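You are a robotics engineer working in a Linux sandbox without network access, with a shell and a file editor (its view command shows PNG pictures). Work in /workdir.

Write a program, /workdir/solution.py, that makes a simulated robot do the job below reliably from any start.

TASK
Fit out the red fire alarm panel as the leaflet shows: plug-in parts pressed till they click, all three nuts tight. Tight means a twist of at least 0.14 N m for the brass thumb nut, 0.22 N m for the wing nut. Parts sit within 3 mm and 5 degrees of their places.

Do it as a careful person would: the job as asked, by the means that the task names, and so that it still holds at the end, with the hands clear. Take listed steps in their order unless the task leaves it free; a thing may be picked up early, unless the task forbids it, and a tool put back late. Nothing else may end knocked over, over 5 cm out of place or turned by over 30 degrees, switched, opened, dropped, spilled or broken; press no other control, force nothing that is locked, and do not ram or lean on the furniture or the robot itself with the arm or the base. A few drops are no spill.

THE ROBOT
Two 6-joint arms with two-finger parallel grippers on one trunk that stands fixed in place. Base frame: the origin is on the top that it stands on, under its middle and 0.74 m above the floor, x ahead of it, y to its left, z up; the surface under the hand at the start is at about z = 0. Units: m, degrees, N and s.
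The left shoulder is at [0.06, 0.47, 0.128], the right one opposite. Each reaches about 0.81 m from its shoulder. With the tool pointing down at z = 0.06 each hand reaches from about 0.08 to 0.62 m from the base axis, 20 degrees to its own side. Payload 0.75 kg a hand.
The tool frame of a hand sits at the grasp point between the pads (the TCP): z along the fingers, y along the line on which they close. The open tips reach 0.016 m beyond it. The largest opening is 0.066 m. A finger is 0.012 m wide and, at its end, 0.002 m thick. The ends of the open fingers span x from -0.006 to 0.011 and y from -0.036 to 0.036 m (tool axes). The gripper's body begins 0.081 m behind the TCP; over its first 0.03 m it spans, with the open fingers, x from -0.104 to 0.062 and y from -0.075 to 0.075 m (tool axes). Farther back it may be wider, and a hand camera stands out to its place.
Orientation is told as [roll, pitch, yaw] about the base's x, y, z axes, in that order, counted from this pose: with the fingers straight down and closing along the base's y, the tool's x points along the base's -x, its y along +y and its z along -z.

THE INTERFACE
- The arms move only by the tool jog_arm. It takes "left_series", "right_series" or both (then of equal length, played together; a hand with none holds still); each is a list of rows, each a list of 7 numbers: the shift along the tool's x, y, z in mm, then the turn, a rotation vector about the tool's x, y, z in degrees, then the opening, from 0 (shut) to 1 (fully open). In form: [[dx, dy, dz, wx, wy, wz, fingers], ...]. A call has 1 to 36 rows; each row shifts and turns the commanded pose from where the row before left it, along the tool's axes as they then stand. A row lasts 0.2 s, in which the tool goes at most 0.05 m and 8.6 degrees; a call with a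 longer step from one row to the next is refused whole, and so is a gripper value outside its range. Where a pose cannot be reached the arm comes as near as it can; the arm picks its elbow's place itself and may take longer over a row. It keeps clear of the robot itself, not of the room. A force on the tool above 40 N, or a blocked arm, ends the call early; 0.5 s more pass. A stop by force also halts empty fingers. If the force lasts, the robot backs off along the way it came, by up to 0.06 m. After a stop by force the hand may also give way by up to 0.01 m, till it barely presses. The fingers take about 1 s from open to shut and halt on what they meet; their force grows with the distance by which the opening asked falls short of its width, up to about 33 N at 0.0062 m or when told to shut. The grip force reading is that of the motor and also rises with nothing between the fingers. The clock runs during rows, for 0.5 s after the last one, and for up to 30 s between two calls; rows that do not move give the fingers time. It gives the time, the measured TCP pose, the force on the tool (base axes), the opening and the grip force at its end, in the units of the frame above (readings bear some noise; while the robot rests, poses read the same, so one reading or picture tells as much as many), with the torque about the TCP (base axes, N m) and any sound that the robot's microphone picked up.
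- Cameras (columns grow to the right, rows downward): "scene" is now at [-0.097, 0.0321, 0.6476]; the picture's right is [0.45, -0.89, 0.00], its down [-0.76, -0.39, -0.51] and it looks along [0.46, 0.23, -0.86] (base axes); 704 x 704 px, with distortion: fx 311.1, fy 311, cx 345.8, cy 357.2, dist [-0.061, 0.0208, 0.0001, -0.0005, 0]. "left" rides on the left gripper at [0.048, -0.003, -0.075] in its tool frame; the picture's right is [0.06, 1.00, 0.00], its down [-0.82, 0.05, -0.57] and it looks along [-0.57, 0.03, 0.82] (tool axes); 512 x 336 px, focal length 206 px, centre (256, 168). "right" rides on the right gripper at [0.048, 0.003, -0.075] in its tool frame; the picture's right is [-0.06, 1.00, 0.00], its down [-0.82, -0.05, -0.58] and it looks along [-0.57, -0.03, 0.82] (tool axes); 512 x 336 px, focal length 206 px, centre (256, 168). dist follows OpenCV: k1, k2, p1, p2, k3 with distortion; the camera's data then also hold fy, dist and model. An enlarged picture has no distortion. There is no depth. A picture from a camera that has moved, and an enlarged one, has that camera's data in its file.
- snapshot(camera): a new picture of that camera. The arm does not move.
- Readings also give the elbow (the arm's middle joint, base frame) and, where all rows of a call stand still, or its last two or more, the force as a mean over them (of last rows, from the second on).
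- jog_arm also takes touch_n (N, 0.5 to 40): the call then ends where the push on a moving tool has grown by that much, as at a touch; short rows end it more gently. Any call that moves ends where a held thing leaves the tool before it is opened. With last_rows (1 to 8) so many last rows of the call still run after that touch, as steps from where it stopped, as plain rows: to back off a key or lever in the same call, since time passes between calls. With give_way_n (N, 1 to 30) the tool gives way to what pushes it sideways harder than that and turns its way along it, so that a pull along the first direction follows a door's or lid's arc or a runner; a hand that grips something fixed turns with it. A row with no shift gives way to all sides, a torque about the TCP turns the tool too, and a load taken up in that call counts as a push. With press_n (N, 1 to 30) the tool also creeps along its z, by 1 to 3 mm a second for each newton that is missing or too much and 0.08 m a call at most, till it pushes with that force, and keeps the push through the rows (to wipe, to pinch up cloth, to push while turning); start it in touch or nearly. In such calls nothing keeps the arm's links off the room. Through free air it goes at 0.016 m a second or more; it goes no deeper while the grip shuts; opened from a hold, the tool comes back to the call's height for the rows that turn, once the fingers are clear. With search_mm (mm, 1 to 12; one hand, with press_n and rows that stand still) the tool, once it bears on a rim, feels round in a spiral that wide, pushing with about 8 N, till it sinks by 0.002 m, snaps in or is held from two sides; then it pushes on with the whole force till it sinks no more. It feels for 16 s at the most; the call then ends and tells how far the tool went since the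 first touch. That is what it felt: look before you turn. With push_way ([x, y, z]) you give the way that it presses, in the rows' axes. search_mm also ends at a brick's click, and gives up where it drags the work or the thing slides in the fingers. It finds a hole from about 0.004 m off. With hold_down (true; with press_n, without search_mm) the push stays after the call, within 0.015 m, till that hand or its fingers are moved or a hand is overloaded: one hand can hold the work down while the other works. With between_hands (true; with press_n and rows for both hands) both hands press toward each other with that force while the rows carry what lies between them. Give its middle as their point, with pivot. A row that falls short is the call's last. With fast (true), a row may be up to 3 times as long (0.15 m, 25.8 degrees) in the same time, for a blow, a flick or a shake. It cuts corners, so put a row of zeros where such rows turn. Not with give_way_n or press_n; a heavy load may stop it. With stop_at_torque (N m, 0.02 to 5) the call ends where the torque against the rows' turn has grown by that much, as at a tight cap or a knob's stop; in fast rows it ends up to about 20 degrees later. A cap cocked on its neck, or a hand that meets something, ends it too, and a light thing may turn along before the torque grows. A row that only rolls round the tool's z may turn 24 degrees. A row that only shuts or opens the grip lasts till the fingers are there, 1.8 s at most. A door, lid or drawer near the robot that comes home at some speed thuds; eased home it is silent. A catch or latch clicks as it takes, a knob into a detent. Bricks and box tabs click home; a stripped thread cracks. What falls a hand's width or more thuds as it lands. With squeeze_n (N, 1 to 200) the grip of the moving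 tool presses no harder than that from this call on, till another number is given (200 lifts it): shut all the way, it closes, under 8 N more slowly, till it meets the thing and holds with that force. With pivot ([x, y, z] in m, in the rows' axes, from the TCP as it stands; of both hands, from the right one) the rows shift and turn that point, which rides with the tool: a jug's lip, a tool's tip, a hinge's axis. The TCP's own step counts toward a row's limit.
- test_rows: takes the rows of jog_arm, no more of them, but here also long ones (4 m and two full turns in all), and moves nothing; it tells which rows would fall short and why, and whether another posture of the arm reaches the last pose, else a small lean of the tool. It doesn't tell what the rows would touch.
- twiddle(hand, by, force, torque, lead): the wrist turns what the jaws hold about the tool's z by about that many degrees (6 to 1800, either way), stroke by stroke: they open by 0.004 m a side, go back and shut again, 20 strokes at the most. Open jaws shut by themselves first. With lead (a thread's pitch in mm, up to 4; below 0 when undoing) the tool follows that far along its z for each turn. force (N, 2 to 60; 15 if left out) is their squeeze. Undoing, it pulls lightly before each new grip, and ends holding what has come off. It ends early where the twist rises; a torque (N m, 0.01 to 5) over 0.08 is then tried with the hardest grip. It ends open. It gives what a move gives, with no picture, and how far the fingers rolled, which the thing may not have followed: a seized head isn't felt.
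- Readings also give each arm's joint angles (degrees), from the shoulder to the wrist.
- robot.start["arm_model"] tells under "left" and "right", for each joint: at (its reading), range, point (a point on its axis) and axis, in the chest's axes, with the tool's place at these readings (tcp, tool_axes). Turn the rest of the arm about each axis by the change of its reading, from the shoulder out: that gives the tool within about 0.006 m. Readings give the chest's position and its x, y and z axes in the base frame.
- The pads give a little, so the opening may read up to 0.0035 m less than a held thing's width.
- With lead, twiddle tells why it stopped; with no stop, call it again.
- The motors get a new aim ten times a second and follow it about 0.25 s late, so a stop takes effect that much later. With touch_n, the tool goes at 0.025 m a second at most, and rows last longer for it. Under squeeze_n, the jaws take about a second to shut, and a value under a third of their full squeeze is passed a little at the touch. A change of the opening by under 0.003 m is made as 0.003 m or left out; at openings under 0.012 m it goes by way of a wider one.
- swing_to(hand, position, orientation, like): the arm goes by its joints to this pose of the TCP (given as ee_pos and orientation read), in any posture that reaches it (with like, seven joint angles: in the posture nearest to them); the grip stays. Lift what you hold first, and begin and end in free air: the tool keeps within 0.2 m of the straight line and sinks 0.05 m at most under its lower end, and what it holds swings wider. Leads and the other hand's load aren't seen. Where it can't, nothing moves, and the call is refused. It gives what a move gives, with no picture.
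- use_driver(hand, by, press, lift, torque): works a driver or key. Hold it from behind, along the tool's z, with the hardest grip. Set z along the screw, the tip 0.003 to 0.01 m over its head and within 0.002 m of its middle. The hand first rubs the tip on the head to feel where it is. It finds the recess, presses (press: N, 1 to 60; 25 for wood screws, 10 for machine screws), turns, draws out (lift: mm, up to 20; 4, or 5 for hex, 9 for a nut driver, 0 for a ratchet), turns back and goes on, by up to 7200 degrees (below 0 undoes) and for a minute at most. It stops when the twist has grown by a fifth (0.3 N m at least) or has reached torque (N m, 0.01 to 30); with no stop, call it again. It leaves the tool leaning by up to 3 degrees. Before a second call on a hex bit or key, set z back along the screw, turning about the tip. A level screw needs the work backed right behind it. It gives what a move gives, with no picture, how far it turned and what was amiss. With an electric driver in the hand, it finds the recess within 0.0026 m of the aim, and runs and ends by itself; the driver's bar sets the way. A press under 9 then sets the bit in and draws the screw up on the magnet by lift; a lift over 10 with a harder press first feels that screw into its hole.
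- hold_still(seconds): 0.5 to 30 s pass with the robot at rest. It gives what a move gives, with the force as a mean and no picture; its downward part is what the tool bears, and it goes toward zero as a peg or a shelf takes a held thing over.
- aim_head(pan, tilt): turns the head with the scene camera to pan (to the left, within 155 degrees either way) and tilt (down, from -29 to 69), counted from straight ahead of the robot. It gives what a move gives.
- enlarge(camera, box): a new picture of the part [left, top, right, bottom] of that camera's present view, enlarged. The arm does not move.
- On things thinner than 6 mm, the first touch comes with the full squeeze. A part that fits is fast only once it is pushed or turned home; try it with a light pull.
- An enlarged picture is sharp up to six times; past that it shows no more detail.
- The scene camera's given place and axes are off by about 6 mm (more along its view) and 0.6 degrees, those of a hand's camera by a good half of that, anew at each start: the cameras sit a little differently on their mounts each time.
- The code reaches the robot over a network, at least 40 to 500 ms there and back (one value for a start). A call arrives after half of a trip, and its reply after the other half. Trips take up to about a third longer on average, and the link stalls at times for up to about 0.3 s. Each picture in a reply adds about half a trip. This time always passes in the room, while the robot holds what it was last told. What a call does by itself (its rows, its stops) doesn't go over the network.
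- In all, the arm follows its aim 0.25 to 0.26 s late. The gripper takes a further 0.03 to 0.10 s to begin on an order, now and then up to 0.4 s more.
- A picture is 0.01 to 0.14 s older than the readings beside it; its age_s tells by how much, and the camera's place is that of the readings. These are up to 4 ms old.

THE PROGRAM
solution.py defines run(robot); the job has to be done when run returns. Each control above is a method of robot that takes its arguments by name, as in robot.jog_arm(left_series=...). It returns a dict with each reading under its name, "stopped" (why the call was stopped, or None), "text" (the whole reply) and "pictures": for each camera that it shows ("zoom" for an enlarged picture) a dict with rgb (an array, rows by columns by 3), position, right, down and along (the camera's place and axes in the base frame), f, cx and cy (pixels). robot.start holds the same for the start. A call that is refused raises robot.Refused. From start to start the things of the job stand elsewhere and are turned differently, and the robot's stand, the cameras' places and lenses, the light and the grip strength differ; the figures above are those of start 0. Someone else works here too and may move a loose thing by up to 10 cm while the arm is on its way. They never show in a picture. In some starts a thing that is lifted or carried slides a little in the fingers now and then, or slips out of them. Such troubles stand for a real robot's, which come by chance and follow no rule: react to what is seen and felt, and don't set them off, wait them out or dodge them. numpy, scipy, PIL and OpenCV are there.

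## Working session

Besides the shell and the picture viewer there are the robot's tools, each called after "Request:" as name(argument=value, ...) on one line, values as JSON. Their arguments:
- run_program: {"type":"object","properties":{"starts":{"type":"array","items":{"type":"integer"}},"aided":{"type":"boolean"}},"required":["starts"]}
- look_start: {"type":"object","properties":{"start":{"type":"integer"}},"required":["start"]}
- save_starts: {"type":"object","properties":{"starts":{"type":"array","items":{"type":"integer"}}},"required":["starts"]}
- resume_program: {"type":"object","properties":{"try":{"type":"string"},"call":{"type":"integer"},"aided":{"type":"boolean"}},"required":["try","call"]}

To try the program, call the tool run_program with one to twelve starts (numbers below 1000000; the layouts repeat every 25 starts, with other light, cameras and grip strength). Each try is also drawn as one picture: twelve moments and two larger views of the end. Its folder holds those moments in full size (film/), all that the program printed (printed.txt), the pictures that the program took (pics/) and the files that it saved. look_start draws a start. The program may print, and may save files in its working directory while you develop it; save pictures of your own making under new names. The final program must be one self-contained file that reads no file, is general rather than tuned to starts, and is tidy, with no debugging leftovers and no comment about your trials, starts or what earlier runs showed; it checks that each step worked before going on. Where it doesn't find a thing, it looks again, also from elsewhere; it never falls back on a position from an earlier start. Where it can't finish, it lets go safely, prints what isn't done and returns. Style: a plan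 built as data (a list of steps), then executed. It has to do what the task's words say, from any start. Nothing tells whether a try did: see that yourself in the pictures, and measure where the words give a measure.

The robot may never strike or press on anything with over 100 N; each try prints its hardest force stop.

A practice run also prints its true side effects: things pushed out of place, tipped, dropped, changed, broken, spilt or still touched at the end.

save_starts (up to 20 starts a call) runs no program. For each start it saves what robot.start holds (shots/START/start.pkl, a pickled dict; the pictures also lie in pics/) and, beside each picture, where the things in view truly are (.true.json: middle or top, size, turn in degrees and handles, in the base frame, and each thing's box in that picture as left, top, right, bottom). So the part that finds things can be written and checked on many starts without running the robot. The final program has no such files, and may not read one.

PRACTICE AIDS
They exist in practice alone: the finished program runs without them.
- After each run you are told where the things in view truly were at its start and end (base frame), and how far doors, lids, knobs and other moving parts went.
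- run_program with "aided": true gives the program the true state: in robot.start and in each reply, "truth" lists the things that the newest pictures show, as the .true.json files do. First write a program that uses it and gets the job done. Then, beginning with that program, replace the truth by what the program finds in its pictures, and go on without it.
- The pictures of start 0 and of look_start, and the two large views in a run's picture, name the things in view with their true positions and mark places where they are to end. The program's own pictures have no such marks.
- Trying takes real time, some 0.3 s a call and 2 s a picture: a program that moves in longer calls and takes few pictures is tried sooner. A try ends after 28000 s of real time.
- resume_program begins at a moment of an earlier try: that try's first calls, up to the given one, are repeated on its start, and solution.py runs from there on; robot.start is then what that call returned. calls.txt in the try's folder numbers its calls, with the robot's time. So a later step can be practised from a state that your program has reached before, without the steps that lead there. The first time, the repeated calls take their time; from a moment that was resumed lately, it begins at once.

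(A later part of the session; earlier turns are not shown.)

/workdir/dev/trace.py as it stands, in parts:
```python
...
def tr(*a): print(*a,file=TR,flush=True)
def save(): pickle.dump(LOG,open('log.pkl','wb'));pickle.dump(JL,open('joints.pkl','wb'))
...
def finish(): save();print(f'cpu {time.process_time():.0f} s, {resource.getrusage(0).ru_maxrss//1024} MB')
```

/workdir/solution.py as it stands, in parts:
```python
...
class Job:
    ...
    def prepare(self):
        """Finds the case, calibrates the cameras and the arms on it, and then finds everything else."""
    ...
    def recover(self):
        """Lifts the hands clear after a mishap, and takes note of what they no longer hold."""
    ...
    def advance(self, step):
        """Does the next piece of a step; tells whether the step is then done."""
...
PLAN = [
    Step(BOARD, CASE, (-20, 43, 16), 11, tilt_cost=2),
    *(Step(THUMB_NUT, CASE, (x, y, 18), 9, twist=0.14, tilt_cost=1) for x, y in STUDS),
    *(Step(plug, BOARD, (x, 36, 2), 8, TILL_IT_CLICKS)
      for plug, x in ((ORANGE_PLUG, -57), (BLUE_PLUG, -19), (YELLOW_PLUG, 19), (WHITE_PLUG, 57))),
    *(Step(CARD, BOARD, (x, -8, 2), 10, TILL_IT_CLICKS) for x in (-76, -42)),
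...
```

```bash
cd /workdir && cat > dev/e13.py <<'E'
import os
def run(robot):
    J=Job(robot);k=int(os.getcwd().split('start')[-1].split('_')[0])%25
    try:
        J.prepare()
        for i in STEPS.get(k,range(20)):
            step=PLAN[i];tr('STEP',i,step.kind.name);bad=0
            for _ in range(25):
                try:
                    if J.advance(step): break
                except Trouble as t:
                    tr('TROUBLE',t);print(i,t);bad+=1;J.recover()
                    if bad>3 and not any(t.holder for t in J.things) or bad>4: break
            save()
            if any(t.holder for t in J.things): break
    except Exception: tr(traceback.format_exc());print(traceback.format_exc()[-300:])
    finish()
STEPS={0:[0,1,3,4],1:[0,2,5,7],2:[0,9,11,12],3:[0,8,10,13],4:[14,15,16,17,18,19],5:[0,1,2,6],6:[14,15,16,17,18,19],7:[0,3,7,9],8:[0,1,12,14],9:[0,6,8,10]}
E
cat src/*.py dev/trace.py dev/e13.py > solution.py
```

```text
(no output)
```

Request:
run_program(starts=[0,1,2,3,4,5,6,7,8,9])

```text
start 0: the program ran to its end; ended at 665 s after 343 calls; force stops 2, the hardest at 41 N; side effects: fp plug orange is still touched; picture: runs/016_start0/film.png
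truly, at the start (base frame, m): red panel case middle [0.341, 0.292, 0.042], turned -89.0 degrees; main circuit board middle [0.233, 0.691, 0.028], turned -173.0 degrees; standby battery middle [0.483, 0.623, 0.031], turned -10.0 degrees; standby battery middle [0.517, 0.556, 0.031], turned -175.0 degrees; power supply middle [0.405, 0.517, 0.023], turned 86.0 degrees; yellow battery strap middle [0.492, 0.301, 0.006], turned -94.0 degrees; orange terminal plug middle [0.37, -0.095, 0.013], turned 48.0 degrees; blue terminal plug middle [0.502, 0.175, 0.007], turned 25.0 degrees; yellow terminal plug middle [0.136, 0.18, 0.007], turned -18.0 degrees; white terminal plug middle [0.211, 0.02, 0.013], turned -11.0 degrees; blue zone card middle [0.42, 0.063, 0.026], turned -90.0 degrees; blue zone card middle [0.42, 0.011, 0.026], turned -90.0 degrees; grey relay middle [0.275, 0.037, 0.014], turned 6.0 degrees; grey relay middle [0.419, -0.055, 0.014], turned -125.0 degrees; red fuse carrier middle [0.335, 0.099, 0.009], turned -27.0 degrees; red fuse carrier middle [0.347, -0.166, 0.005], turned -9.0 degrees
truly, at the end (base frame, m): red panel case middle [0.339, 0.292, 0.042], turned -88.0 degrees; main circuit board middle [0.381, 0.314, 0.03], turned -88.0 degrees; standby battery middle [0.483, 0.623, 0.031], turned -10.0 degrees; standby battery middle [0.517, 0.556, 0.031], turned -175.0 degrees; power supply middle [0.405, 0.517, 0.023], turned 86.0 degrees; yellow battery strap middle [0.492, 0.301, 0.006], turned -94.0 degrees; orange terminal plug middle [0.408, 0.362, 0.114], turned -106.0 degrees; blue terminal plug middle [0.502, 0.175, 0.007], turned 25.0 degrees; yellow terminal plug middle [0.136, 0.18, 0.007], turned -18.0 degrees; white terminal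 plug middle [0.211, 0.02, 0.013], turned -11.0 degrees; blue zone card middle [0.42, 0.063, 0.026], turned -90.0 degrees; blue zone card middle [0.42, 0.011, 0.026], turned -90.0 degrees; grey relay middle [0.275, 0.037, 0.014], turned 3.0 degrees; grey relay middle [0.419, -0.055, 0.014], turned -122.0 degrees; red fuse carrier middle [0.335, 0.099, 0.009], turned -27.0 degrees; red fuse carrier middle [0.347, -0.166, 0.005], turned -9.0 degrees
1 the thumb nut did not enter its seat
3 the fingers did not get round the orange plug
3 the left arm was stopped: stopped in row 4 (left hand): the force on the tool passed its limit at 40 N (the readings are from after the stop); the commanded pose is now the measured one
3 the left arm was stopped: stopped in row 2 (left hand): the force on the tool passed its limit at 41 N (the readings are from after the stop); the commanded pose is now the measured one
3 no way to handle the orange plug
3 no way to handle the orange plug
cpu 41 s, 293 MB

start 1: the program ran to its end; ended at 625 s after 404 calls; force stops 3, the hardest at 43 N; side effects: fp plug yellow is still touched; picture: runs/016_start1/film.png
truly, at the start (base frame, m): red panel case middle [0.35, 0.03, 0.042], turned -90.0 degrees; main circuit board middle [0.175, 0.295, 0.024], turned -7.0 degrees; standby battery middle [0.421, 0.315, 0.031], turned 150.0 degrees; standby battery middle [0.437, 0.43, 0.031], turned 62.0 degrees; power supply middle [0.614, 0.333, 0.023], turned 4.0 degrees; yellow battery strap middle [0.204, -0.071, 0.006], turned -94.0 degrees; orange terminal plug middle [0.488, -0.323, 0.01], turned 1.0 degrees; blue terminal plug middle [0.122, 0.052, 0.007], turned 51.0 degrees; yellow terminal plug middle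 [0.13, -0.12, 0.007], turned -16.0 degrees; white terminal plug middle [0.465, -0.267, 0.013], turned -43.0 degrees; blue zone card middle [0.42, -0.187, 0.026], turned -90.0 degrees; blue zone card middle [0.42, -0.239, 0.026], turned -90.0 degrees; grey relay middle [0.148, -0.049, 0.008], turned 99.0 degrees; grey relay middle [0.184, -0.395, 0.008], turned -97.0 degrees; red fuse carrier middle [0.532, -0.233, 0.005], turned -18.0 degrees; red fuse carrier middle [0.467, -0.214, 0.011], turned -117.0 degrees
truly, at the end (base frame, m): red panel case middle [0.348, 0.028, 0.042], turned -91.0 degrees; main circuit board middle [0.391, 0.048, 0.03], turned -91.0 degrees; standby battery middle [0.421, 0.315, 0.031], turned 150.0 degrees; standby battery middle [0.437, 0.43, 0.031], turned 62.0 degrees; power supply middle [0.614, 0.333, 0.023], turned 4.0 degrees; yellow battery strap middle [0.204, -0.071, 0.006], turned -94.0 degrees; orange terminal plug middle [0.488, -0.323, 0.01], turned 1.0 degrees; blue terminal plug middle [0.122, 0.052, 0.007], turned 51.0 degrees; yellow terminal plug middle [0.421, 0.027, 0.071], turned -91.0 degrees; white terminal plug middle [0.465, -0.267, 0.013], turned -43.0 degrees; blue zone card middle [0.42, -0.187, 0.026], turned -90.0 degrees; blue zone card middle [0.42, -0.239, 0.026], turned -90.0 degrees; grey relay middle [0.148, -0.049, 0.008], turned 99.0 degrees; grey relay middle [0.184, -0.395, 0.008], turned -97.0 degrees; red fuse carrier middle [0.532, -0.233, 0.005], turned -18.0 degrees; red fuse carrier middle [0.467, -0.214, 0.011], turned -117.0 degrees
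2 the fingers did not get round the thumb nut
5 the yellow plug did not enter its seat
5 the yellow plug did not enter its seat
5 the left arm was stopped: stopped in row 3 (left hand): the force on the tool passed its limit at 43 N (the readings are from after the stop); the commanded pose is now the measured one
5 the left arm was stopped: stopped in row 4 (left hand): the force on the tool passed its limit at 40 N (the readings are from after the stop); the commanded pose is now the measured one
5 the left arm was stopped: stopped in row 2 (left hand): the force on the tool passed its limit at 42 N (the readings are from after the stop); the commanded pose is now the measured one
cpu 49 s, 283 MB

start 2: the program ran to its end; ended at 380 s after 280 calls; force stops 5, the hardest at 41 N; side effects: fp relay is still touched; picture: runs/016_start2/film.png
truly, at the start (base frame, m): red panel case middle [0.336, 0.189, 0.042], turned -92.0 degrees; main circuit board middle [0.252, 0.566, 0.027], turned -93.0 degrees; standby battery middle [0.46, 0.545, 0.031], turned 85.0 degrees; standby battery middle [0.389, 0.448, 0.031], turned -96.0 degrees; power supply middle [0.163, 0.221, 0.023], turned -8.0 degrees; yellow battery strap middle [0.495, 0.218, 0.006], turned -88.0 degrees; orange terminal plug middle [0.51, -0.068, 0.007], turned 88.0 degrees; blue terminal plug middle [0.126, -0.152, 0.012], turned -138.0 degrees; yellow terminal plug middle [0.225, -0.096, 0.013], turned -63.0 degrees; white terminal plug middle [0.166, 0.094, 0.007], turned -169.0 degrees; blue zone card middle [0.342, -0.034, 0.026], turned -91.0 degrees; blue zone card middle [0.341, -0.086, 0.026], turned -91.0 degrees; grey relay middle [0.444, -0.077, 0.008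], turned -15.0 degrees; grey relay middle [0.489, 0.094, 0.008], turned -36.0 degrees; red fuse carrier middle [0.489, 0.035, 0.005], turned -74.0 degrees; red fuse carrier middle [0.25, -0.052, 0.011], turned -17.0 degrees
truly, at the end (base frame, m): red panel case middle [0.337, 0.189, 0.042], turned -92.0 degrees; main circuit board middle [0.378, 0.209, 0.053], turned -92.0 degrees; standby battery middle [0.46, 0.545, 0.031], turned 85.0 degrees; standby battery middle [0.389, 0.448, 0.031], turned -96.0 degrees; power supply middle [0.163, 0.221, 0.023], turned -8.0 degrees; yellow battery strap middle [0.495, 0.218, 0.006], turned -88.0 degrees; orange terminal plug middle [0.51, -0.068, 0.007], turned 88.0 degrees; blue terminal plug middle [0.126, -0.152, 0.012], turned -138.0 degrees; yellow terminal plug middle [0.225, -0.096, 0.013], turned -63.0 degrees; white terminal plug middle [0.166, 0.094, 0.007], turned -169.0 degrees; blue zone card middle [0.342, -0.034, 0.026], turned -91.0 degrees; blue zone card middle [0.341, -0.086, 0.026], turned -91.0 degrees; grey relay middle [0.378, 0.167, 0.053], turned -92.0 degrees; grey relay middle [0.489, 0.094, 0.008], turned -36.0 degrees; red fuse carrier middle [0.489, 0.035, 0.005], turned -74.0 degrees; red fuse carrier middle [0.25, -0.052, 0.011], turned -17.0 degrees
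9 the left arm was stopped: stopped in row 2 (left hand): the force on the tool passed its limit at 41 N (the readings are from after the stop); the commanded pose is now the measured one
9 the left arm was stopped: stopped in row 2 (left hand): the force on the tool passed its limit at 40 N (the readings are from after the stop); the commanded pose is now the measured one
9 the left arm was stopped: stopped in row 4 (left hand): the force on the tool passed its limit at 40 N (the readings are from after the stop); the commanded pose is now the measured one
9 the left arm was stopped: stopped in row 3 (left hand): the force on the tool passed its limit at 40 N (the readings are from after the stop); the commanded pose is now the measured one
9 the left arm was stopped: stopped in row 3 (left hand): the force on the tool passed its limit at 41 N (the readings are from after the stop); the commanded pose is now the measured one
cpu 43 s, 293 MB

start 3: the program ran to its end; ended at 379 s after 247 calls; force stops 5, the hardest at 40 N; side effects: fp card is still touched; picture: runs/016_start3/film.png
truly, at the start (base frame, m): red panel case middle [0.35, 0.13, 0.042], turned -90.0 degrees; main circuit board middle [0.296, 0.536, 0.028], turned 74.0 degrees; standby battery middle [0.577, 0.454, 0.031], turned -15.0 degrees; standby battery middle [0.443, 0.61, 0.031], turned 15.0 degrees; power supply middle [0.114, 0.315, 0.023], turned -152.0 degrees; yellow battery strap middle [0.505, 0.13, 0.006], turned -90.0 degrees; orange terminal plug middle [0.49, -0.26, 0.008], turned 79.0 degrees; blue terminal plug middle [0.148, -0.118, 0.007], turned 155.0 degrees; yellow terminal plug middle [0.195, -0.34, 0.007], turned 170.0 degrees; white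 terminal plug middle [0.354, -0.174, 0.013], turned -177.0 degrees; blue zone card middle [0.42, -0.087, 0.026], turned -90.0 degrees; blue zone card middle [0.42, -0.139, 0.026], turned -90.0 degrees; grey relay middle [0.346, -0.143, 0.014], turned 168.0 degrees; grey relay middle [0.155, -0.001, 0.008], turned -3.0 degrees; red fuse carrier middle [0.218, -0.062, 0.011], turned -155.0 degrees; red fuse carrier middle [0.305, -0.139, 0.011], turned 91.0 degrees
truly, at the end (base frame, m): red panel case middle [0.353, 0.129, 0.042], turned -91.0 degrees; main circuit board middle [0.415, 0.131, 0.193], turned -89.0 degrees; standby battery middle [0.577, 0.454, 0.031], turned -15.0 degrees; standby battery middle [0.443, 0.61, 0.031], turned 15.0 degrees; power supply middle [0.114, 0.315, 0.023], turned -152.0 degrees; yellow battery strap middle [0.505, 0.13, 0.006], turned -90.0 degrees; orange terminal plug middle [0.49, -0.26, 0.008], turned 80.0 degrees; blue terminal plug middle [0.148, -0.118, 0.007], turned 155.0 degrees; yellow terminal plug middle [0.195, -0.34, 0.007], turned 170.0 degrees; white terminal plug middle [0.354, -0.174, 0.013], turned -177.0 degrees; blue zone card middle [0.42, -0.087, 0.026], turned -90.0 degrees; blue zone card middle [0.405, 0.175, 0.196], turned 89.0 degrees; grey relay middle [0.346, -0.143, 0.014], turned 170.0 degrees; grey relay middle [0.155, -0.001, 0.008], turned -3.0 degrees; red fuse carrier middle [0.218, -0.062, 0.011], turned -155.0 degrees; red fuse carrier middle [0.305, -0.139, 0.011], turned 91.0 degrees
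8 the left arm was stopped: stopped in row 4 (left hand): the force on the tool passed its limit at 40 N (the readings are from after the stop); the commanded pose is now the measured one
8 the left arm was stopped: stopped in row 4 (left hand): the force on the tool passed its limit at 40 N (the readings are from after the stop); the commanded pose is now the measured one
8 the left arm was stopped: stopped in row 4 (left hand): the force on the tool passed its limit at 40 N (the readings are from after the stop); the commanded pose is now the measured one
8 the left arm was stopped: stopped in row 2 (left hand): the force on the tool passed its limit at 40 N (the readings are from after the stop); the commanded pose is now the measured one
8 the left arm was stopped: stopped in row 4 (left hand): the force on the tool passed its limit at 40 N (the readings are from after the stop); the commanded pose is now the measured one
cpu 31 s, 278 MB

start 4: the program ran to its end; ended at 592 s after 509 calls; force stops 2, the hardest at 40 N; side effects: none; picture: runs/016_start4/film.png
truly, at the start (base frame, m): red panel case middle [0.35, -0.02, 0.042], turned -90.0 degrees; main circuit board middle [0.068, 0.238, 0.023], turned -168.0 degrees; standby battery middle [0.576, 0.309, 0.031], turned -113.0 degrees; standby battery middle [0.464, 0.353, 0.031], turned 53.0 degrees; power supply middle [0.301, 0.368, 0.023], turned -142.0 degrees; yellow battery strap middle [0.498, 0.04, 0.006], turned -92.0 degrees; orange terminal plug middle [0.127, -0.149, 0.007], turned -26.0 degrees; blue terminal plug middle [0.47, -0.231, 0.013], turned -90.0 degrees; yellow terminal plug middle [0.375, -0.378, 0.013], turned -58.0 degrees; white terminal plug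 middle [0.275, -0.487, 0.007], turned -118.0 degrees; blue zone card middle [0.42, -0.237, 0.026], turned -90.0 degrees; blue zone card middle [0.42, -0.289, 0.026], turned -90.0 degrees; grey relay middle [0.34, -0.507, 0.008], turned 93.0 degrees; grey relay middle [0.334, -0.46, 0.008], turned -95.0 degrees; red fuse carrier middle [0.167, -0.069, 0.005], turned -38.0 degrees; red fuse carrier middle [0.526, -0.319, 0.005], turned 35.0 degrees
truly, at the end (base frame, m): red panel case middle [0.343, -0.022, 0.042], turned -89.0 degrees; main circuit board middle [0.068, 0.238, 0.023], turned -168.0 degrees; standby battery middle [0.281, -0.046, 0.037], turned 91.0 degrees; standby battery middle [0.25, 0.058, 0.037], turned -179.0 degrees; power supply middle [0.384, -0.012, 0.025], turned -1.0 degrees; yellow battery strap middle [0.279, 0.009, 0.064], turned -89.0 degrees; orange terminal plug middle [0.127, -0.149, 0.007], turned -26.0 degrees; blue terminal plug middle [0.47, -0.231, 0.013], turned -90.0 degrees; yellow terminal plug middle [0.375, -0.378, 0.013], turned -58.0 degrees; white terminal plug middle [0.275, -0.487, 0.007], turned -118.0 degrees; blue zone card middle [0.42, -0.237, 0.026], turned -90.0 degrees; blue zone card middle [0.42, -0.289, 0.026], turned -90.0 degrees; grey relay middle [0.34, -0.507, 0.008], turned 93.0 degrees; grey relay middle [0.334, -0.46, 0.008], turned -95.0 degrees; red fuse carrier middle [0.167, -0.069, 0.005], turned -38.0 degrees; red fuse carrier middle [0.526, -0.319, 0.005], turned 35.0 degrees
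14 the right arm was stopped: stopped in row 3 (right hand): the force on the tool passed its limit at 40 N (the readings are from after the stop); the commanded pose is now the measured one
14 the right arm was stopped: stopped in row 4 (right hand): the force on the tool passed its limit at 40 N (the readings are from after the stop); the commanded pose is now the measured one
14 the display is not in the fingers
14 no way to handle the display
15 the fingers did not get round the power supply
15 the power supply is not where it was
15 the power supply is not where it was
15 no power supply is in sight
16 the battery did not enter its seat
16 the battery did not go home
18 the strap did not go home
19 the fingers missed the wing nut
19 the fingers missed the wing nut
19 the fingers missed the wing nut
19 the fingers missed the wing nut
cpu 59 s, 273 MB

start 5: the program ran to its end; ended at 774 s after 465 calls; force stops 5, the hardest at 48 N; side effects: fp plug white is still touched; fp plug white does not stay where it was left; fp nut does not stay where it was left; fp board does not stay where it was left; picture: runs/016_start5/film.png
truly, at the start (base frame, m): red panel case middle [0.343, -0.008, 0.042], turned -90.0 degrees; main circuit board middle [0.158, 0.296, 0.024], turned -11.0 degrees; standby battery middle [0.501, 0.345, 0.031], turned 179.0 degrees; standby battery middle [0.49, 0.183, 0.031], turned -88.0 degrees; power supply middle [0.382, 0.336, 0.023], turned 170.0 degrees; yellow battery strap middle [0.501, -0.068, 0.006], turned -90.0 degrees; orange terminal plug middle [0.287, -0.251, 0.013], turned -75.0 degrees; blue terminal plug middle [0.462, -0.24, 0.013], turned 81.0 degrees; yellow terminal plug middle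 [0.148, -0.079, 0.007], turned -89.0 degrees; white terminal plug middle [0.321, -0.48, 0.007], turned -123.0 degrees; blue zone card middle [0.42, -0.237, 0.026], turned -90.0 degrees; blue zone card middle [0.42, -0.289, 0.026], turned -90.0 degrees; grey relay middle [0.105, -0.087, 0.008], turned -19.0 degrees; grey relay middle [0.213, -0.34, 0.014], turned 177.0 degrees; red fuse carrier middle [0.533, -0.301, 0.005], turned 154.0 degrees; red fuse carrier middle [0.165, -0.324, 0.005], turned -43.0 degrees
truly, at the end (base frame, m): red panel case middle [0.335, -0.008, 0.051], turned -90.0 degrees; main circuit board middle [0.379, 0.011, 0.044], turned -90.0 degrees; standby battery middle [0.501, 0.345, 0.031], turned 179.0 degrees; standby battery middle [0.49, 0.183, 0.031], turned -88.0 degrees; power supply middle [0.382, 0.336, 0.023], turned 170.0 degrees; yellow battery strap middle [0.501, -0.068, 0.006], turned -90.0 degrees; orange terminal plug middle [0.287, -0.251, 0.013], turned -75.0 degrees; blue terminal plug middle [0.462, -0.24, 0.013], turned 80.0 degrees; yellow terminal plug middle [0.148, -0.079, 0.007], turned -89.0 degrees; white terminal plug middle [0.415, -0.045, 0.046], turned -90.0 degrees; blue zone card middle [0.42, -0.237, 0.026], turned -90.0 degrees; blue zone card middle [0.42, -0.289, 0.026], turned -90.0 degrees; grey relay middle [0.105, -0.087, 0.008], turned -19.0 degrees; grey relay middle [0.213, -0.34, 0.014], turned 176.0 degrees; red fuse carrier middle [0.533, -0.301, 0.005], turned 154.0 degrees; red fuse carrier middle [0.165, -0.324, 0.005], turned -43.0 degrees
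2 the thumb nut is not where it was
2 the thumb nut is not where it was
2 the thumb nut is not where it was
2 the thumb nut is not where it was
6 the right arm was stopped: stopped in row 2 (right hand): the force on the tool passed its limit at 40 N (the readings are from after the stop); the commanded pose is now the measured one
6 out of the right arm's reach
6 the right arm was stopped: stopped in row 3 (right hand): the force on the tool passed its limit at 48 N (the readings are from after the stop); the commanded pose is now the measured one
6 the right arm was stopped: stopped in row 4 (right hand): the force on the tool passed its limit at 40 N (the readings are from after the stop); the commanded pose is now the measured one
6 the right arm was stopped: stopped in row 3 (right hand): the force on the tool passed its limit at 40 N (the readings are from after the stop); the commanded pose is now the measured one
cpu 105 s, 289 MB

start 6: the program ran to its end; ended at 284 s after 218 calls; force stops 5, the hardest at 45 N; side effects: fp supply is still touched; picture: runs/016_start6/film.png
truly, at the start (base frame, m): red panel case middle [0.35, -0.02, 0.042], turned -90.0 degrees; main circuit board middle [0.223, 0.291, 0.029], turned -118.0 degrees; standby battery middle [0.405, 0.402, 0.031], turned -25.0 degrees; standby battery middle [0.583, 0.345, 0.031], turned 25.0 degrees; power supply middle [0.391, 0.223, 0.023], turned 102.0 degrees; yellow battery strap middle [0.548, 0.249, 0.006], turned 173.0 degrees; orange terminal plug middle [0.421, -0.388, 0.013], turned 114.0 degrees; blue terminal plug middle [0.428, -0.321, 0.013], turned -41.0 degrees; yellow terminal plug middle [0.136, -0.312, 0.007], turned 44.0 degrees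; white terminal plug middle [0.641, -0.395, 0.007], turned 158.0 degrees; blue zone card middle [0.42, -0.237, 0.026], turned -90.0 degrees; blue zone card middle [0.42, -0.289, 0.026], turned -90.0 degrees; grey relay middle [0.182, 0.053, 0.008], turned 57.0 degrees; grey relay middle [0.467, -0.473, 0.008], turned -135.0 degrees; red fuse carrier middle [0.437, -0.203, 0.009], turned -177.0 degrees; red fuse carrier middle [0.175, -0.098, 0.005], turned 110.0 degrees
truly, at the end (base frame, m): red panel case middle [0.35, -0.02, 0.042], turned -90.0 degrees; main circuit board middle [0.223, 0.291, 0.029], turned -118.0 degrees; standby battery middle [0.405, 0.402, 0.031], turned -25.0 degrees; standby battery middle [0.583, 0.345, 0.031], turned 25.0 degrees; power supply middle [0.399, -0.138, 0.061], turned -91.0 degrees; yellow battery strap middle [0.548, 0.249, 0.006], turned 173.0 degrees; orange terminal plug middle [0.421, -0.388, 0.013], turned 114.0 degrees; blue terminal plug middle [0.428, -0.321, 0.013], turned -41.0 degrees; yellow terminal plug middle [0.136, -0.312, 0.007], turned 44.0 degrees; blue zone card middle [0.42, -0.237, 0.026], turned -90.0 degrees; blue zone card middle [0.42, -0.289, 0.026], turned -90.0 degrees; grey relay middle [0.182, 0.053, 0.008], turned 57.0 degrees; grey relay middle [0.467, -0.473, 0.008], turned -135.0 degrees; red fuse carrier middle [0.437, -0.203, 0.009], turned -177.0 degrees; red fuse carrier middle [0.175, -0.098, 0.005], turned 110.0 degrees; round buzzer middle [0.291, -0.245, 0.014], turned -14.0 degrees
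14 no way to handle the display
14 no way to handle the display
14 no way to handle the display
14 no way to handle the display
15 the right arm was stopped: stopped in row 4 (right hand): the force on the tool passed its limit at 40 N (the readings are from after the stop); the commanded pose is now the measured one
15 the right arm was stopped: stopped in row 4 (right hand): the force on the tool passed its limit at 44 N (the readings are from after the stop); the commanded pose is now the measured one
15 the right arm was stopped: stopped in row 4 (right hand): the force on the tool passed its limit at 44 N (the readings are from after the stop); the commanded pose is now the measured one
15 the right arm was stopped: stopped in row 4 (right hand): the force on the tool passed its limit at 40 N (the readings are from after the stop); the commanded pose is now the measured one
15 the right arm was stopped: stopped in row 3 (right hand): the force on the tool passed its limit at 45 N (the readings are from after the stop); the commanded pose is now the measured one
cpu 26 s, 275 MB

start 7: the program ran to its end; ended at 397 s after 282 calls; force stops 3, the hardest at 40 N; side effects: fp plug orange is still touched; picture: runs/016_start7/film.png
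truly, at the start (base frame, m): red panel case middle [0.34, 0.285, 0.042], turned -94.0 degrees; main circuit board middle [0.188, 0.654, 0.029], turned 55.0 degrees; standby battery middle [0.436, 0.607, 0.031], turned -14.0 degrees; standby battery middle [0.466, 0.68, 0.031], turned 154.0 degrees; power supply middle [0.382, 0.528, 0.023], turned -74.0 degrees; yellow battery strap middle [0.501, 0.299, 0.006], turned -87.0 degrees; orange terminal plug middle [0.392, -0.122, 0.013], turned -59.0 degrees; blue terminal plug middle [0.366, 0.063, 0.013], turned -83.0 degrees; yellow terminal plug middle [0.501, 0.064, 0.007], turned 18.0 degrees; white terminal plug middle [0.347, -0.101, 0.013], turned 54.0 degrees; blue zone card middle [0.415, 0.044, 0.026], turned -90.0 degrees; blue zone card middle [0.415, -0.008, 0.026], turned -90.0 degrees; grey relay middle [0.456, 0.079, 0.012], turned 90.0 degrees; grey relay middle [0.142, 0.173, 0.008], turned -92.0 degrees; red fuse carrier middle [0.11, 0.088, 0.005], turned -12.0 degrees; red fuse carrier middle [0.125, 0.231, 0.005], turned -87.0 degrees
truly, at the end (base frame, m): red panel case middle [0.346, 0.286, 0.042], turned -93.0 degrees; main circuit board middle [0.409, 0.3, 0.038], turned -93.0 degrees; standby battery middle [0.436, 0.607, 0.031], turned -14.0 degrees; standby battery middle [0.466, 0.68, 0.031], turned 154.0 degrees; power supply middle [0.382, 0.528, 0.023], turned -74.0 degrees; yellow battery strap middle [0.501, 0.299, 0.006], turned -87.0 degrees; orange terminal plug middle [0.421, 0.359, 0.062], turned -93.0 degrees; blue terminal plug middle [0.366, 0.063, 0.013], turned -83.0 degrees; yellow terminal plug middle [0.501, 0.064, 0.007], turned 18.0 degrees; white terminal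 plug middle [0.347, -0.101, 0.013], turned 54.0 degrees; blue zone card middle [0.415, 0.044, 0.026], turned -90.0 degrees; blue zone card middle [0.415, -0.008, 0.026], turned -90.0 degrees; grey relay middle [0.456, 0.08, 0.012], turned 91.0 degrees; grey relay middle [0.142, 0.173, 0.008], turned -92.0 degrees; red fuse carrier middle [0.11, 0.088, 0.005], turned -12.0 degrees; red fuse carrier middle [0.125, 0.231, 0.005], turned -87.0 degrees
3 the left arm was stopped: stopped in row 4 (left hand): the force on the tool passed its limit at 40 N (the readings are from after the stop); the commanded pose is now the measured one
3 the left arm was stopped: stopped in row 4 (left hand): the force on the tool passed its limit at 40 N (the readings are from after the stop); the commanded pose is now the measured one
3 the orange plug did not enter its seat
3 the left arm was stopped: stopped in row 4 (left hand): the force on the tool passed its limit at 40 N (the readings are from after the stop); the commanded pose is now the measured one
3 the orange plug did not enter its seat
cpu 41 s, 278 MB

start 8: the program ran to its end; ended at 493 s after 351 calls; force stops 4, the hardest at 47 N; side effects: fp fuse is still touched; picture: runs/016_start8/film.png
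truly, at the start (base frame, m): red panel case middle [0.211, 0.194, 0.042], turned -85.0 degrees; main circuit board middle [0.384, 0.564, 0.014], turned 76.0 degrees; standby battery middle [0.398, 0.383, 0.031], turned 108.0 degrees; standby battery middle [0.579, 0.499, 0.031], turned 66.0 degrees; power supply middle [0.427, 0.203, 0.023], turned 7.0 degrees; yellow battery strap middle [0.497, 0.137, 0.006], turned -90.0 degrees; orange terminal plug middle [0.128, -0.041, 0.007], turned 124.0 degrees; blue terminal plug middle [0.459, 0.025, 0.007], turned -14.0 degrees; yellow terminal plug middle [0.417, -0.265, 0.007], turned 158.0 degrees; white terminal plug middle [0.119, -0.19, 0.007], turned -46.0 degrees; blue zone card middle [0.42, -0.037, 0.026], turned -90.0 degrees; blue zone card middle [0.42, -0.089, 0.026], turned -90.0 degrees; grey relay middle [0.522, -0.264, 0.008], turned -74.0 degrees; grey relay middle [0.265, 0.006, 0.011], turned 90.0 degrees; red fuse carrier middle [0.266, -0.105, 0.011], turned 82.0 degrees; red fuse carrier middle [0.168, 0.003, 0.005], turned -89.0 degrees
truly, at the end (base frame, m): red panel case middle [0.212, 0.191, 0.042], turned -85.0 degrees; main circuit board middle [0.252, 0.214, 0.03], turned -85.0 degrees; standby battery middle [0.398, 0.383, 0.031], turned 108.0 degrees; standby battery middle [0.579, 0.499, 0.031], turned 66.0 degrees; power supply middle [0.427, 0.203, 0.023], turned 7.0 degrees; yellow battery strap middle [0.497, 0.137, 0.006], turned -90.0 degrees; orange terminal plug middle [0.128, -0.041, 0.007], turned 124.0 degrees; blue terminal plug middle [0.459, 0.025, 0.007], turned -14.0 degrees; yellow terminal plug middle [0.417, -0.265, 0.007], turned 158.0 degrees; white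 terminal plug middle [0.119, -0.19, 0.007], turned -46.0 degrees; blue zone card middle [0.419, -0.037, 0.026], turned -90.0 degrees; blue zone card middle [0.419, -0.089, 0.026], turned -90.0 degrees; grey relay middle [0.522, -0.264, 0.008], turned -74.0 degrees; grey relay middle [0.265, 0.006, 0.011], turned 90.0 degrees; red fuse carrier middle [0.216, 0.222, 0.06], turned -85.0 degrees; red fuse carrier middle [0.168, 0.003, 0.005], turned -89.0 degrees
12 the fuse did not enter its seat
12 the left arm was stopped: stopped in row 4 (left hand): the force on the tool passed its limit at 40 N (the readings are from after the stop); the commanded pose is now the measured one
12 the left arm was stopped: stopped in row 3 (left hand): the force on the tool passed its limit at 40 N (the readings are from after the stop); the commanded pose is now the measured one
12 the left arm was stopped: stopped in row 4 (left hand): the force on the tool passed its limit at 40 N (the readings are from after the stop); the commanded pose is now the measured one
12 the left arm was stopped: stopped in row 3 (left hand): the force on the tool passed its limit at 47 N (the readings are from after the stop); the commanded pose is now the measured one
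cpu 40 s, 276 MB

start 9: the program ran to its end; ended at 462 s after 312 calls; force stops 5, the hardest at 46 N; side effects: fp plug white is still touched; picture: runs/016_start9/film.png
truly, at the start (base frame, m): red panel case middle [0.336, 0.285, 0.042], turned -95.0 degrees; main circuit board middle [0.224, 0.711, 0.026], turned 53.0 degrees; standby battery middle [0.435, 0.687, 0.031], turned 85.0 degrees; standby battery middle [0.522, 0.589, 0.031], turned 103.0 degrees; power supply middle [0.449, 0.555, 0.023], turned -1.0 degrees; yellow battery strap middle [0.505, 0.28, 0.006], turned -90.0 degrees; orange terminal plug middle [0.449, -0.019, 0.013], turned -30.0 degrees; blue terminal plug middle [0.283, 0.053, 0.013], turned -152.0 degrees; yellow terminal plug middle [0.445, -0.162, 0.007], turned -111.0 degrees; white terminal plug middle [0.16, 0.065, 0.007], turned 78.0 degrees; blue zone card middle [0.42, 0.063, 0.026], turned -90.0 degrees; blue zone card middle [0.42, 0.011, 0.026], turned -90.0 degrees; grey relay middle [0.102, 0.321, 0.008], turned 51.0 degrees; grey relay middle [0.598, 0.034, 0.008], turned -102.0 degrees; red fuse carrier middle [0.402, -0.15, 0.005], turned 105.0 degrees; red fuse carrier middle [0.537, -0.01, 0.005], turned -6.0 degrees
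truly, at the end (base frame, m): red panel case middle [0.336, 0.285, 0.042], turned -95.0 degrees; main circuit board middle [0.167, -0.075, 0.021], turned 63.0 degrees; yellow battery strap middle [0.505, 0.28, 0.006], turned -90.0 degrees; orange terminal plug middle [0.45, -0.019, 0.013], turned -30.0 degrees; blue terminal plug middle [0.283, 0.052, 0.013], turned -152.0 degrees; yellow terminal plug middle [0.445, -0.162, 0.007], turned -111.0 degrees; white terminal plug middle [0.407, 0.243, 0.046], turned -96.0 degrees; blue zone card middle [0.42, 0.063, 0.026], turned -90.0 degrees; blue zone card middle [0.42, 0.011, 0.026], turned -90.0 degrees; grey relay middle [0.102, 0.321, 0.008], turned 51.0 degrees; grey relay middle [0.598, 0.034, 0.008], turned -102.0 degrees; red fuse carrier middle [0.402, -0.15, 0.005], turned 105.0 degrees; red fuse carrier middle [0.537, -0.01, 0.005], turned -6.0 degrees; round buzzer middle [0.502, 0.158, 0.008], turned -136.0 degrees; wing nut middle [0.227, -0.095, 0.013], turned -102.0 degrees; brass thumb nut middle [0.528, -0.112, 0.007], turned 140.0 degrees
6 the left arm was stopped: stopped in row 3 (left hand): the force on the tool passed its limit at 46 N (the readings are from after the stop); the commanded pose is now the measured one
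6 the left arm was stopped: stopped in row 4 (left hand): the force on the tool passed its limit at 40 N (the readings are from after the stop); the commanded pose is now the measured one
6 the left arm was stopped: stopped in row 4 (left hand): the force on the tool passed its limit at 40 N (the readings are from after the stop); the commanded pose is now the measured one
6 the left arm was stopped: stopped in row 3 (left hand): the force on the tool passed its limit at 40 N (the readings are from after the stop); the commanded pose is now the measured one
6 the left arm was stopped: stopped in row 3 (left hand): the force on the tool passed its limit at 40 N (the readings are from after the stop); the commanded pose is now the measured one
cpu 45 s, 276 MB
```

```bash
cd /workdir; grep -n "" runs/016_start2/trace.txt | sed -n '/STEP 9/,$p' | cut -c1-230 | tail -n +28 | head -75
```

```text
116:  held #53 [0.55, 0.6, 0.56, 0.57, 0.29] 48 [ 0.4 -0.2 -0.7  0.2 -1.3 -0.1] o=18.9
117:   199s r n=3 d=[  1.    0.8 -22. ] err=[ 0.2 -1.1 -0.7 -0.4  0.1 -0.1] F=[1.2 2.3 4.6]   
118:   200s r n=1 d=[-0.   0.5 -3.5] err=[ 0.1 -0.6 -0.  -0.4  0.1 -0.2] F=[0.5 1.1 5.5]   
119:   201s r n=1 d=[ 0.2  1.2 -2.1] err=[ 0.4  0.6  1.4 -0.  -0.3  0.1] F=[1.5 2.7 8.7]   
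120:   202s r n=1 d=[ 0.   0.5 -0.3] err=[ 0.4  1.1  3.2  0.3 -0.2  0.3] F=[ 0.3  7.1 15.5]   
121:   203s r n=1 d=[ 0.   0.8 -0. ] err=[ 0.4  1.9  3.2  0.5 -0.2  0.3] F=[ 0.5  6.8 15. ]   
122:   204s r n=1 d=[ 0.   0.3 -0. ] err=[ 0.5  2.2  3.2  0.6 -0.2  0.2] F=[ 1.1  6.3 13. ]   
123:   205s r n=1 d=[-0.1  0.2  0. ] err=[ 0.4  2.4  3.2  0.7 -0.1  0.1] F=[-0.2  1.1  9.5]   
124:  let go [ 0.   0.   1.4  0.7 -0.1  0.1]
125:   206s r n=1 d=[0.2 0.  0.1] err=[ 0.2  0.   0.1 -0.  -0.  -0.1] F=[-1.1 -4.7  1.5]   
126:   grip 27 -> 26.7 0.0 moved [ 0.1  0.1  0.2  0.1 -0.1  0. ] 
127:   209s r n=5 d=[ 0.5  0.  34.4] err=[ 0.5  0.  -5.6 -0.2 -0.1  0. ] F=[ 0.9  0.3 -7.3]   
128: route relay rl cost 6.5 w=20 cpu 37
129: * pick
130:   213s r n=10 d=[11.8 -4.6  0.9] err=[ 3.1  0.8 -2.6 -0.1 -0.9 -0.6] F=[0.6 1.7 3.5]   
131:  sight #54 [0.65, 0.65, 0.65, 0.56] [ 0.3  0.2  0.6  0.9  1.3 -0.2] at [200.6 -17.2  13.5] low 5.7
132:   215s r n=3 d=[ -2.3  -0.9 -18.8] err=[ 0.3  0.  -1.5 -0.1 -0.4  0.1] F=[0.8 1.  4. ]   
133:  sight #55 [0.64, 0.58] [ 0.2 -0.1  0.2  0.1 -0.1 -0.1] at [200.8 -17.4  13.7] low 5.8
134:   216s r n=1 d=[-0.7 -0.3 -6. ] err=[-0.6 -0.   1.   0.1 -0.1  0.1] F=[1.4 2.8 5.2]   
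135:   217s r n=1 d=[ 1.   0.5 -7. ] err=[ 0.4  0.5 -0.  -0.  -0.1 -0.1] F=[2.1 1.8 5.1]   
136:   218s r n=1 d=[ 0.4 -0.  -5.5] err=[ 0.8  0.4 -0.4 -0.  -0.1 -0.1] F=[1.5 3.2 4.4]   
137:   grip 0 -> 18.9 33.7 moved [-0.1  0.4  0.   0.2  0.1 -0.2] 
138:   221s r n=5 d=[ 0.1 -0.6 36.1] err=[ 0.1 -0.6 -3.9 -0.3  0.2 -0.2] F=[ 2.2  4.5 -7.5]   
139:  held #56 [0.88] 38 [-0.7 -0.   0.7 -0.1 -0.1  0.2] o=18.9
140: route relay rl cost 4.7 w=20 cpu 38
141: * set_down
142:   230s r n=29 d=[-5.3 -8.8 -6.9] err=[-0.6 -0.8 -4.2 -0.5  0.3 -0.1] F=[ 8.1 11.1 -5.4]   
143:  held #57 [0.74] 38 [-0.4 -0.   0.7  0.2  0.2  0.5] o=18.9
144:   232s r n=3 d=[ -1.1  -0.7 -17.9] err=[-1.6 -1.3 -1.  -0.1  0.5  0.2] F=[ 0.  -1.1  4.7]   
145:   232s r n=1 d=[ 3.3  1.5 -2.5] err=[ 1.7  0.3  1.   0.2 -0.4 -0.1] F=[2.  0.9 4.7]   
146:   233s r n=1 d=[-0.6 -0.3 -3.4] err=[ 1.1 -0.1  0.1  0.  -0.1 -0.2] F=[-0.1  0.2  3.4]   
147:   234s r n=1 d=[-2.1 -0.  -0.9] err=[-1.  -0.1  2.   0.3  0.1 -0.1] F=[4.  1.4 5.1]   
148:   235s r n=1 d=[ 0.2  0.3 -0.1] err=[-0.8  0.2  1.9  0.1  0.1 -0.1] F=[ -8.4 -12.1   5.4]   
149:   236s r n=1 d=[0.4 0.6 0.1] err=[-0.4  0.8  2.   0.1  0.1 -0.1] F=[ -8.6 -11.9   5.2]   
150:   237s r n=1 d=[ 0.1  0.3 -0. ] err=[-0.3  1.   1.9  0.2 -0.  -0.1] F=[ -7.2 -10.4   4.6]   
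151:  let go [ 0.   0.   0.2  0.2  0.1 -0. ]
152:   238s r n=1 d=[0.2 0.2 0.1] err=[ 0.2  0.2  0.1  0.  -0.1  0.1] F=[ 1.9  2.1 -1.1]   
153:   grip 27 -> 26.7 0.1 moved [ 0.8  0.7  0.2  0.1 -0.1 -0.3] 
154:   241s r n=5 d=[ 0.1 -0.  37.4] err=[ 0.1 -0.  -2.6 -0.4 -0.   0. ] F=[-1.1 -0.7 -8.6]   
155: route relay l cost 1.0 w=20 cpu 39
156:   245s r n=15 d=[  34.2 -469.8  232.2] err=[ 1.   1.3 -0.   0.2 -0.3  0.2] F=[ 1.8  0.6 -6.8]   
157: * pick
158:   250s l n=20 d=[ -37.5 -522.5 -225.7] err=[-0.2  0.7 -0.4  0.   0.1 -0.1] F=[-4.8 16.3 -1.1]   
159:  sight #58 [0.77, 0.77, 0.77, 0.63] [ 0.6  0.2  2.5 -1.1 -0.6  0.3] at [200.2 -18.7  20. ] low 7.8
160:   252s l n=3 d=[  0.5   0.1 -21.1] err=[-0.1  0.3 -0.8  0.3  0.2 -0.1] F=[ 2.6 -4.3  5.2]   
161:  sight #59 [0.57, 0.57, 0.58, 0.52] [ 0.4 -0.8 -2.2  1.2  0.7  0.2] at [200.7 -19.5  17.8] low 5.7
162:   253s l n=1 d=[ 0.4 -0.7 -4.3] err=[-0.3  0.7  0.2 -0.  -0.  -0.1] F=[-5.1 17.5 -1.9]   
163:   254s l n=1 d=[ 0.2 -1.2 -5.7] err=[-0.1 -0.4  1.3  0.  -0.1  0.1] F=[-4.9 16.1  1.2]   
164:   255s l n=1 d=[ 0.3 -1.6 -5.6] err=[ 0.3 -2.1  1.3 -0.6 -0.2  0. ] F=[ 0.2 -3.5  6.3]   
165:   256s l n=1 d=[-0.2  1.1 -2.1] err=[ 0.1 -0.9  0.6 -0.3 -0.1  0. ] F=[ 0.8 -3.2  3.7]   
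166:   grip 0 -> 18.9 33.1 moved [-0.7  0.4 -0.9  0.1  0.3  0. ] 
167:   259s l n=5 d=[ 1.  -0.3 34.7] err=[ 1.  -0.3 -5.3  0.4  0.   0. ] F=[-0.2  0.8 -7.7]   
168:  held #60 [0.59, 0.58, 0.29, 0.61, 0.42] 58 [ 0.5  0.1 -0.8 -0.6 -0.7  0.5] o=18.9
169: route relay l cost 0.2 w=20 cpu 39
170: * insert
171:   263s l n=11 d=[177.9 185.8   3.1] err=[-0.3  0.2 -0.7 -0.1 -0.4  0. ] F=[ 2.2 -1.8  5. ]   
172:  held #61 [0.54, 0.54, 0.63, 0.49, 0.54] 52 [ 0.8  0.  -0.4  0.6  8.6 -0.3] o=18.9
173:  panel #61 0.62 566 [-0.6 -0.   1.1 -0.2  0.   0.2]
174:   265s l n=4 d=[ -0.3   3.3 -15.5] err=[ 0.2  0.  -2.7  0.3  0.3 -0.1] F=[ 13.  -10.6  -2.2]   
175:  held #62 [0.49, 0.62, 0.56, 0.52, 0.54] 58 [-0.6 -0.1 -0.4  0.1 -9.3 -0.2] o=18.9
176:  panel #62 0.61 1080 [-0.1  0.1 -0.1 -0.1  0.  -0. ]
177:   267s l n=1 d=[ 2.1 -3.1  5.6] err=[ 0.1  0.1  1.7 -0.4 -0.2  0.3] F=[-9.9 10.8 -1.3]   
178:   268s l n=1 d=[-2.3 -1.7 -2.3] err=[ 0.1 -0.9  1.6 -0.1 -0.1  0. ] F=[-10.8  10.1  -1.1]   
179:  held #63 [0.66] 58 [-0.2  0.1  0.9 -0.6  0.3 -0.1] o=18.9
180:  panel #63 0.6 1034 [ 0.   0.   0.2  0.  -0.   0.1]
181:   269s l n=1 d=[ 0.2  0.4 -1.4] err=[-0.  -0.8  1.1 -0.1 -0.3 -0.1] F=[-4.8  4.   1.5]   
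182:   270s l n=1 d=[ 0.7  0.4 -1.7] err=[ 0.6 -0.4  0.8 -0.2  0.1 -0.2] F=[-3.7  2.3  3.2]   
183:   271s l n=1 d=[-0.4  0.7 -3.2] err=[ 0.1  0.4 -0.8  0.   0.   0.1] F=[-5.2  5.1  0.2]   
184:   272s l n=1 d=[-0.6  0.4 -1.9] err=[-0.4  0.7  0.6  0.2  0.2  0.3] F=[ 2.4 -1.6  4.6]   
185:   273s l n=1 d=[-0.2 -0.4 -3.4] err=[-0.6  0.3 -2.1 -0.1  0.1 -0.1] F=[ 4.  -4.   4.3]   
186:   274s l n=1 d=[-0.1 -0.1 -0.5] err=[-0.1 -0.1  2.  -0.1 -0.1 -0. ] F=[ 4.8 -3.2 15.5] push=2  
187:  entered h 1.4 tilt 1
188:   275s l n=2 d=[ 0.2 -0.1 -1.1] err=[ 0.2 -0.1 -0.1 -0.1 -0.2 -0. ] F=[ 5.4 -3.8 26.8] push=10  ['snap']
189:   277s l n=2 d=[-0.1 -0.1 -0.2] err=[-0.1 -0.1  0.8 -0.  -0.1 -0. ] F=[ 2.3 -1.2 37.1] push=16  
190:   !! stopped in row 2 (left hand): the force on the tool passed its limit at 41 N (the readings are from after the stop); the commanded pose is now the measured one [] [380.5 161.9  47.4] [-44.   23.8  92.7  -0.3  64.3  48.1]
```

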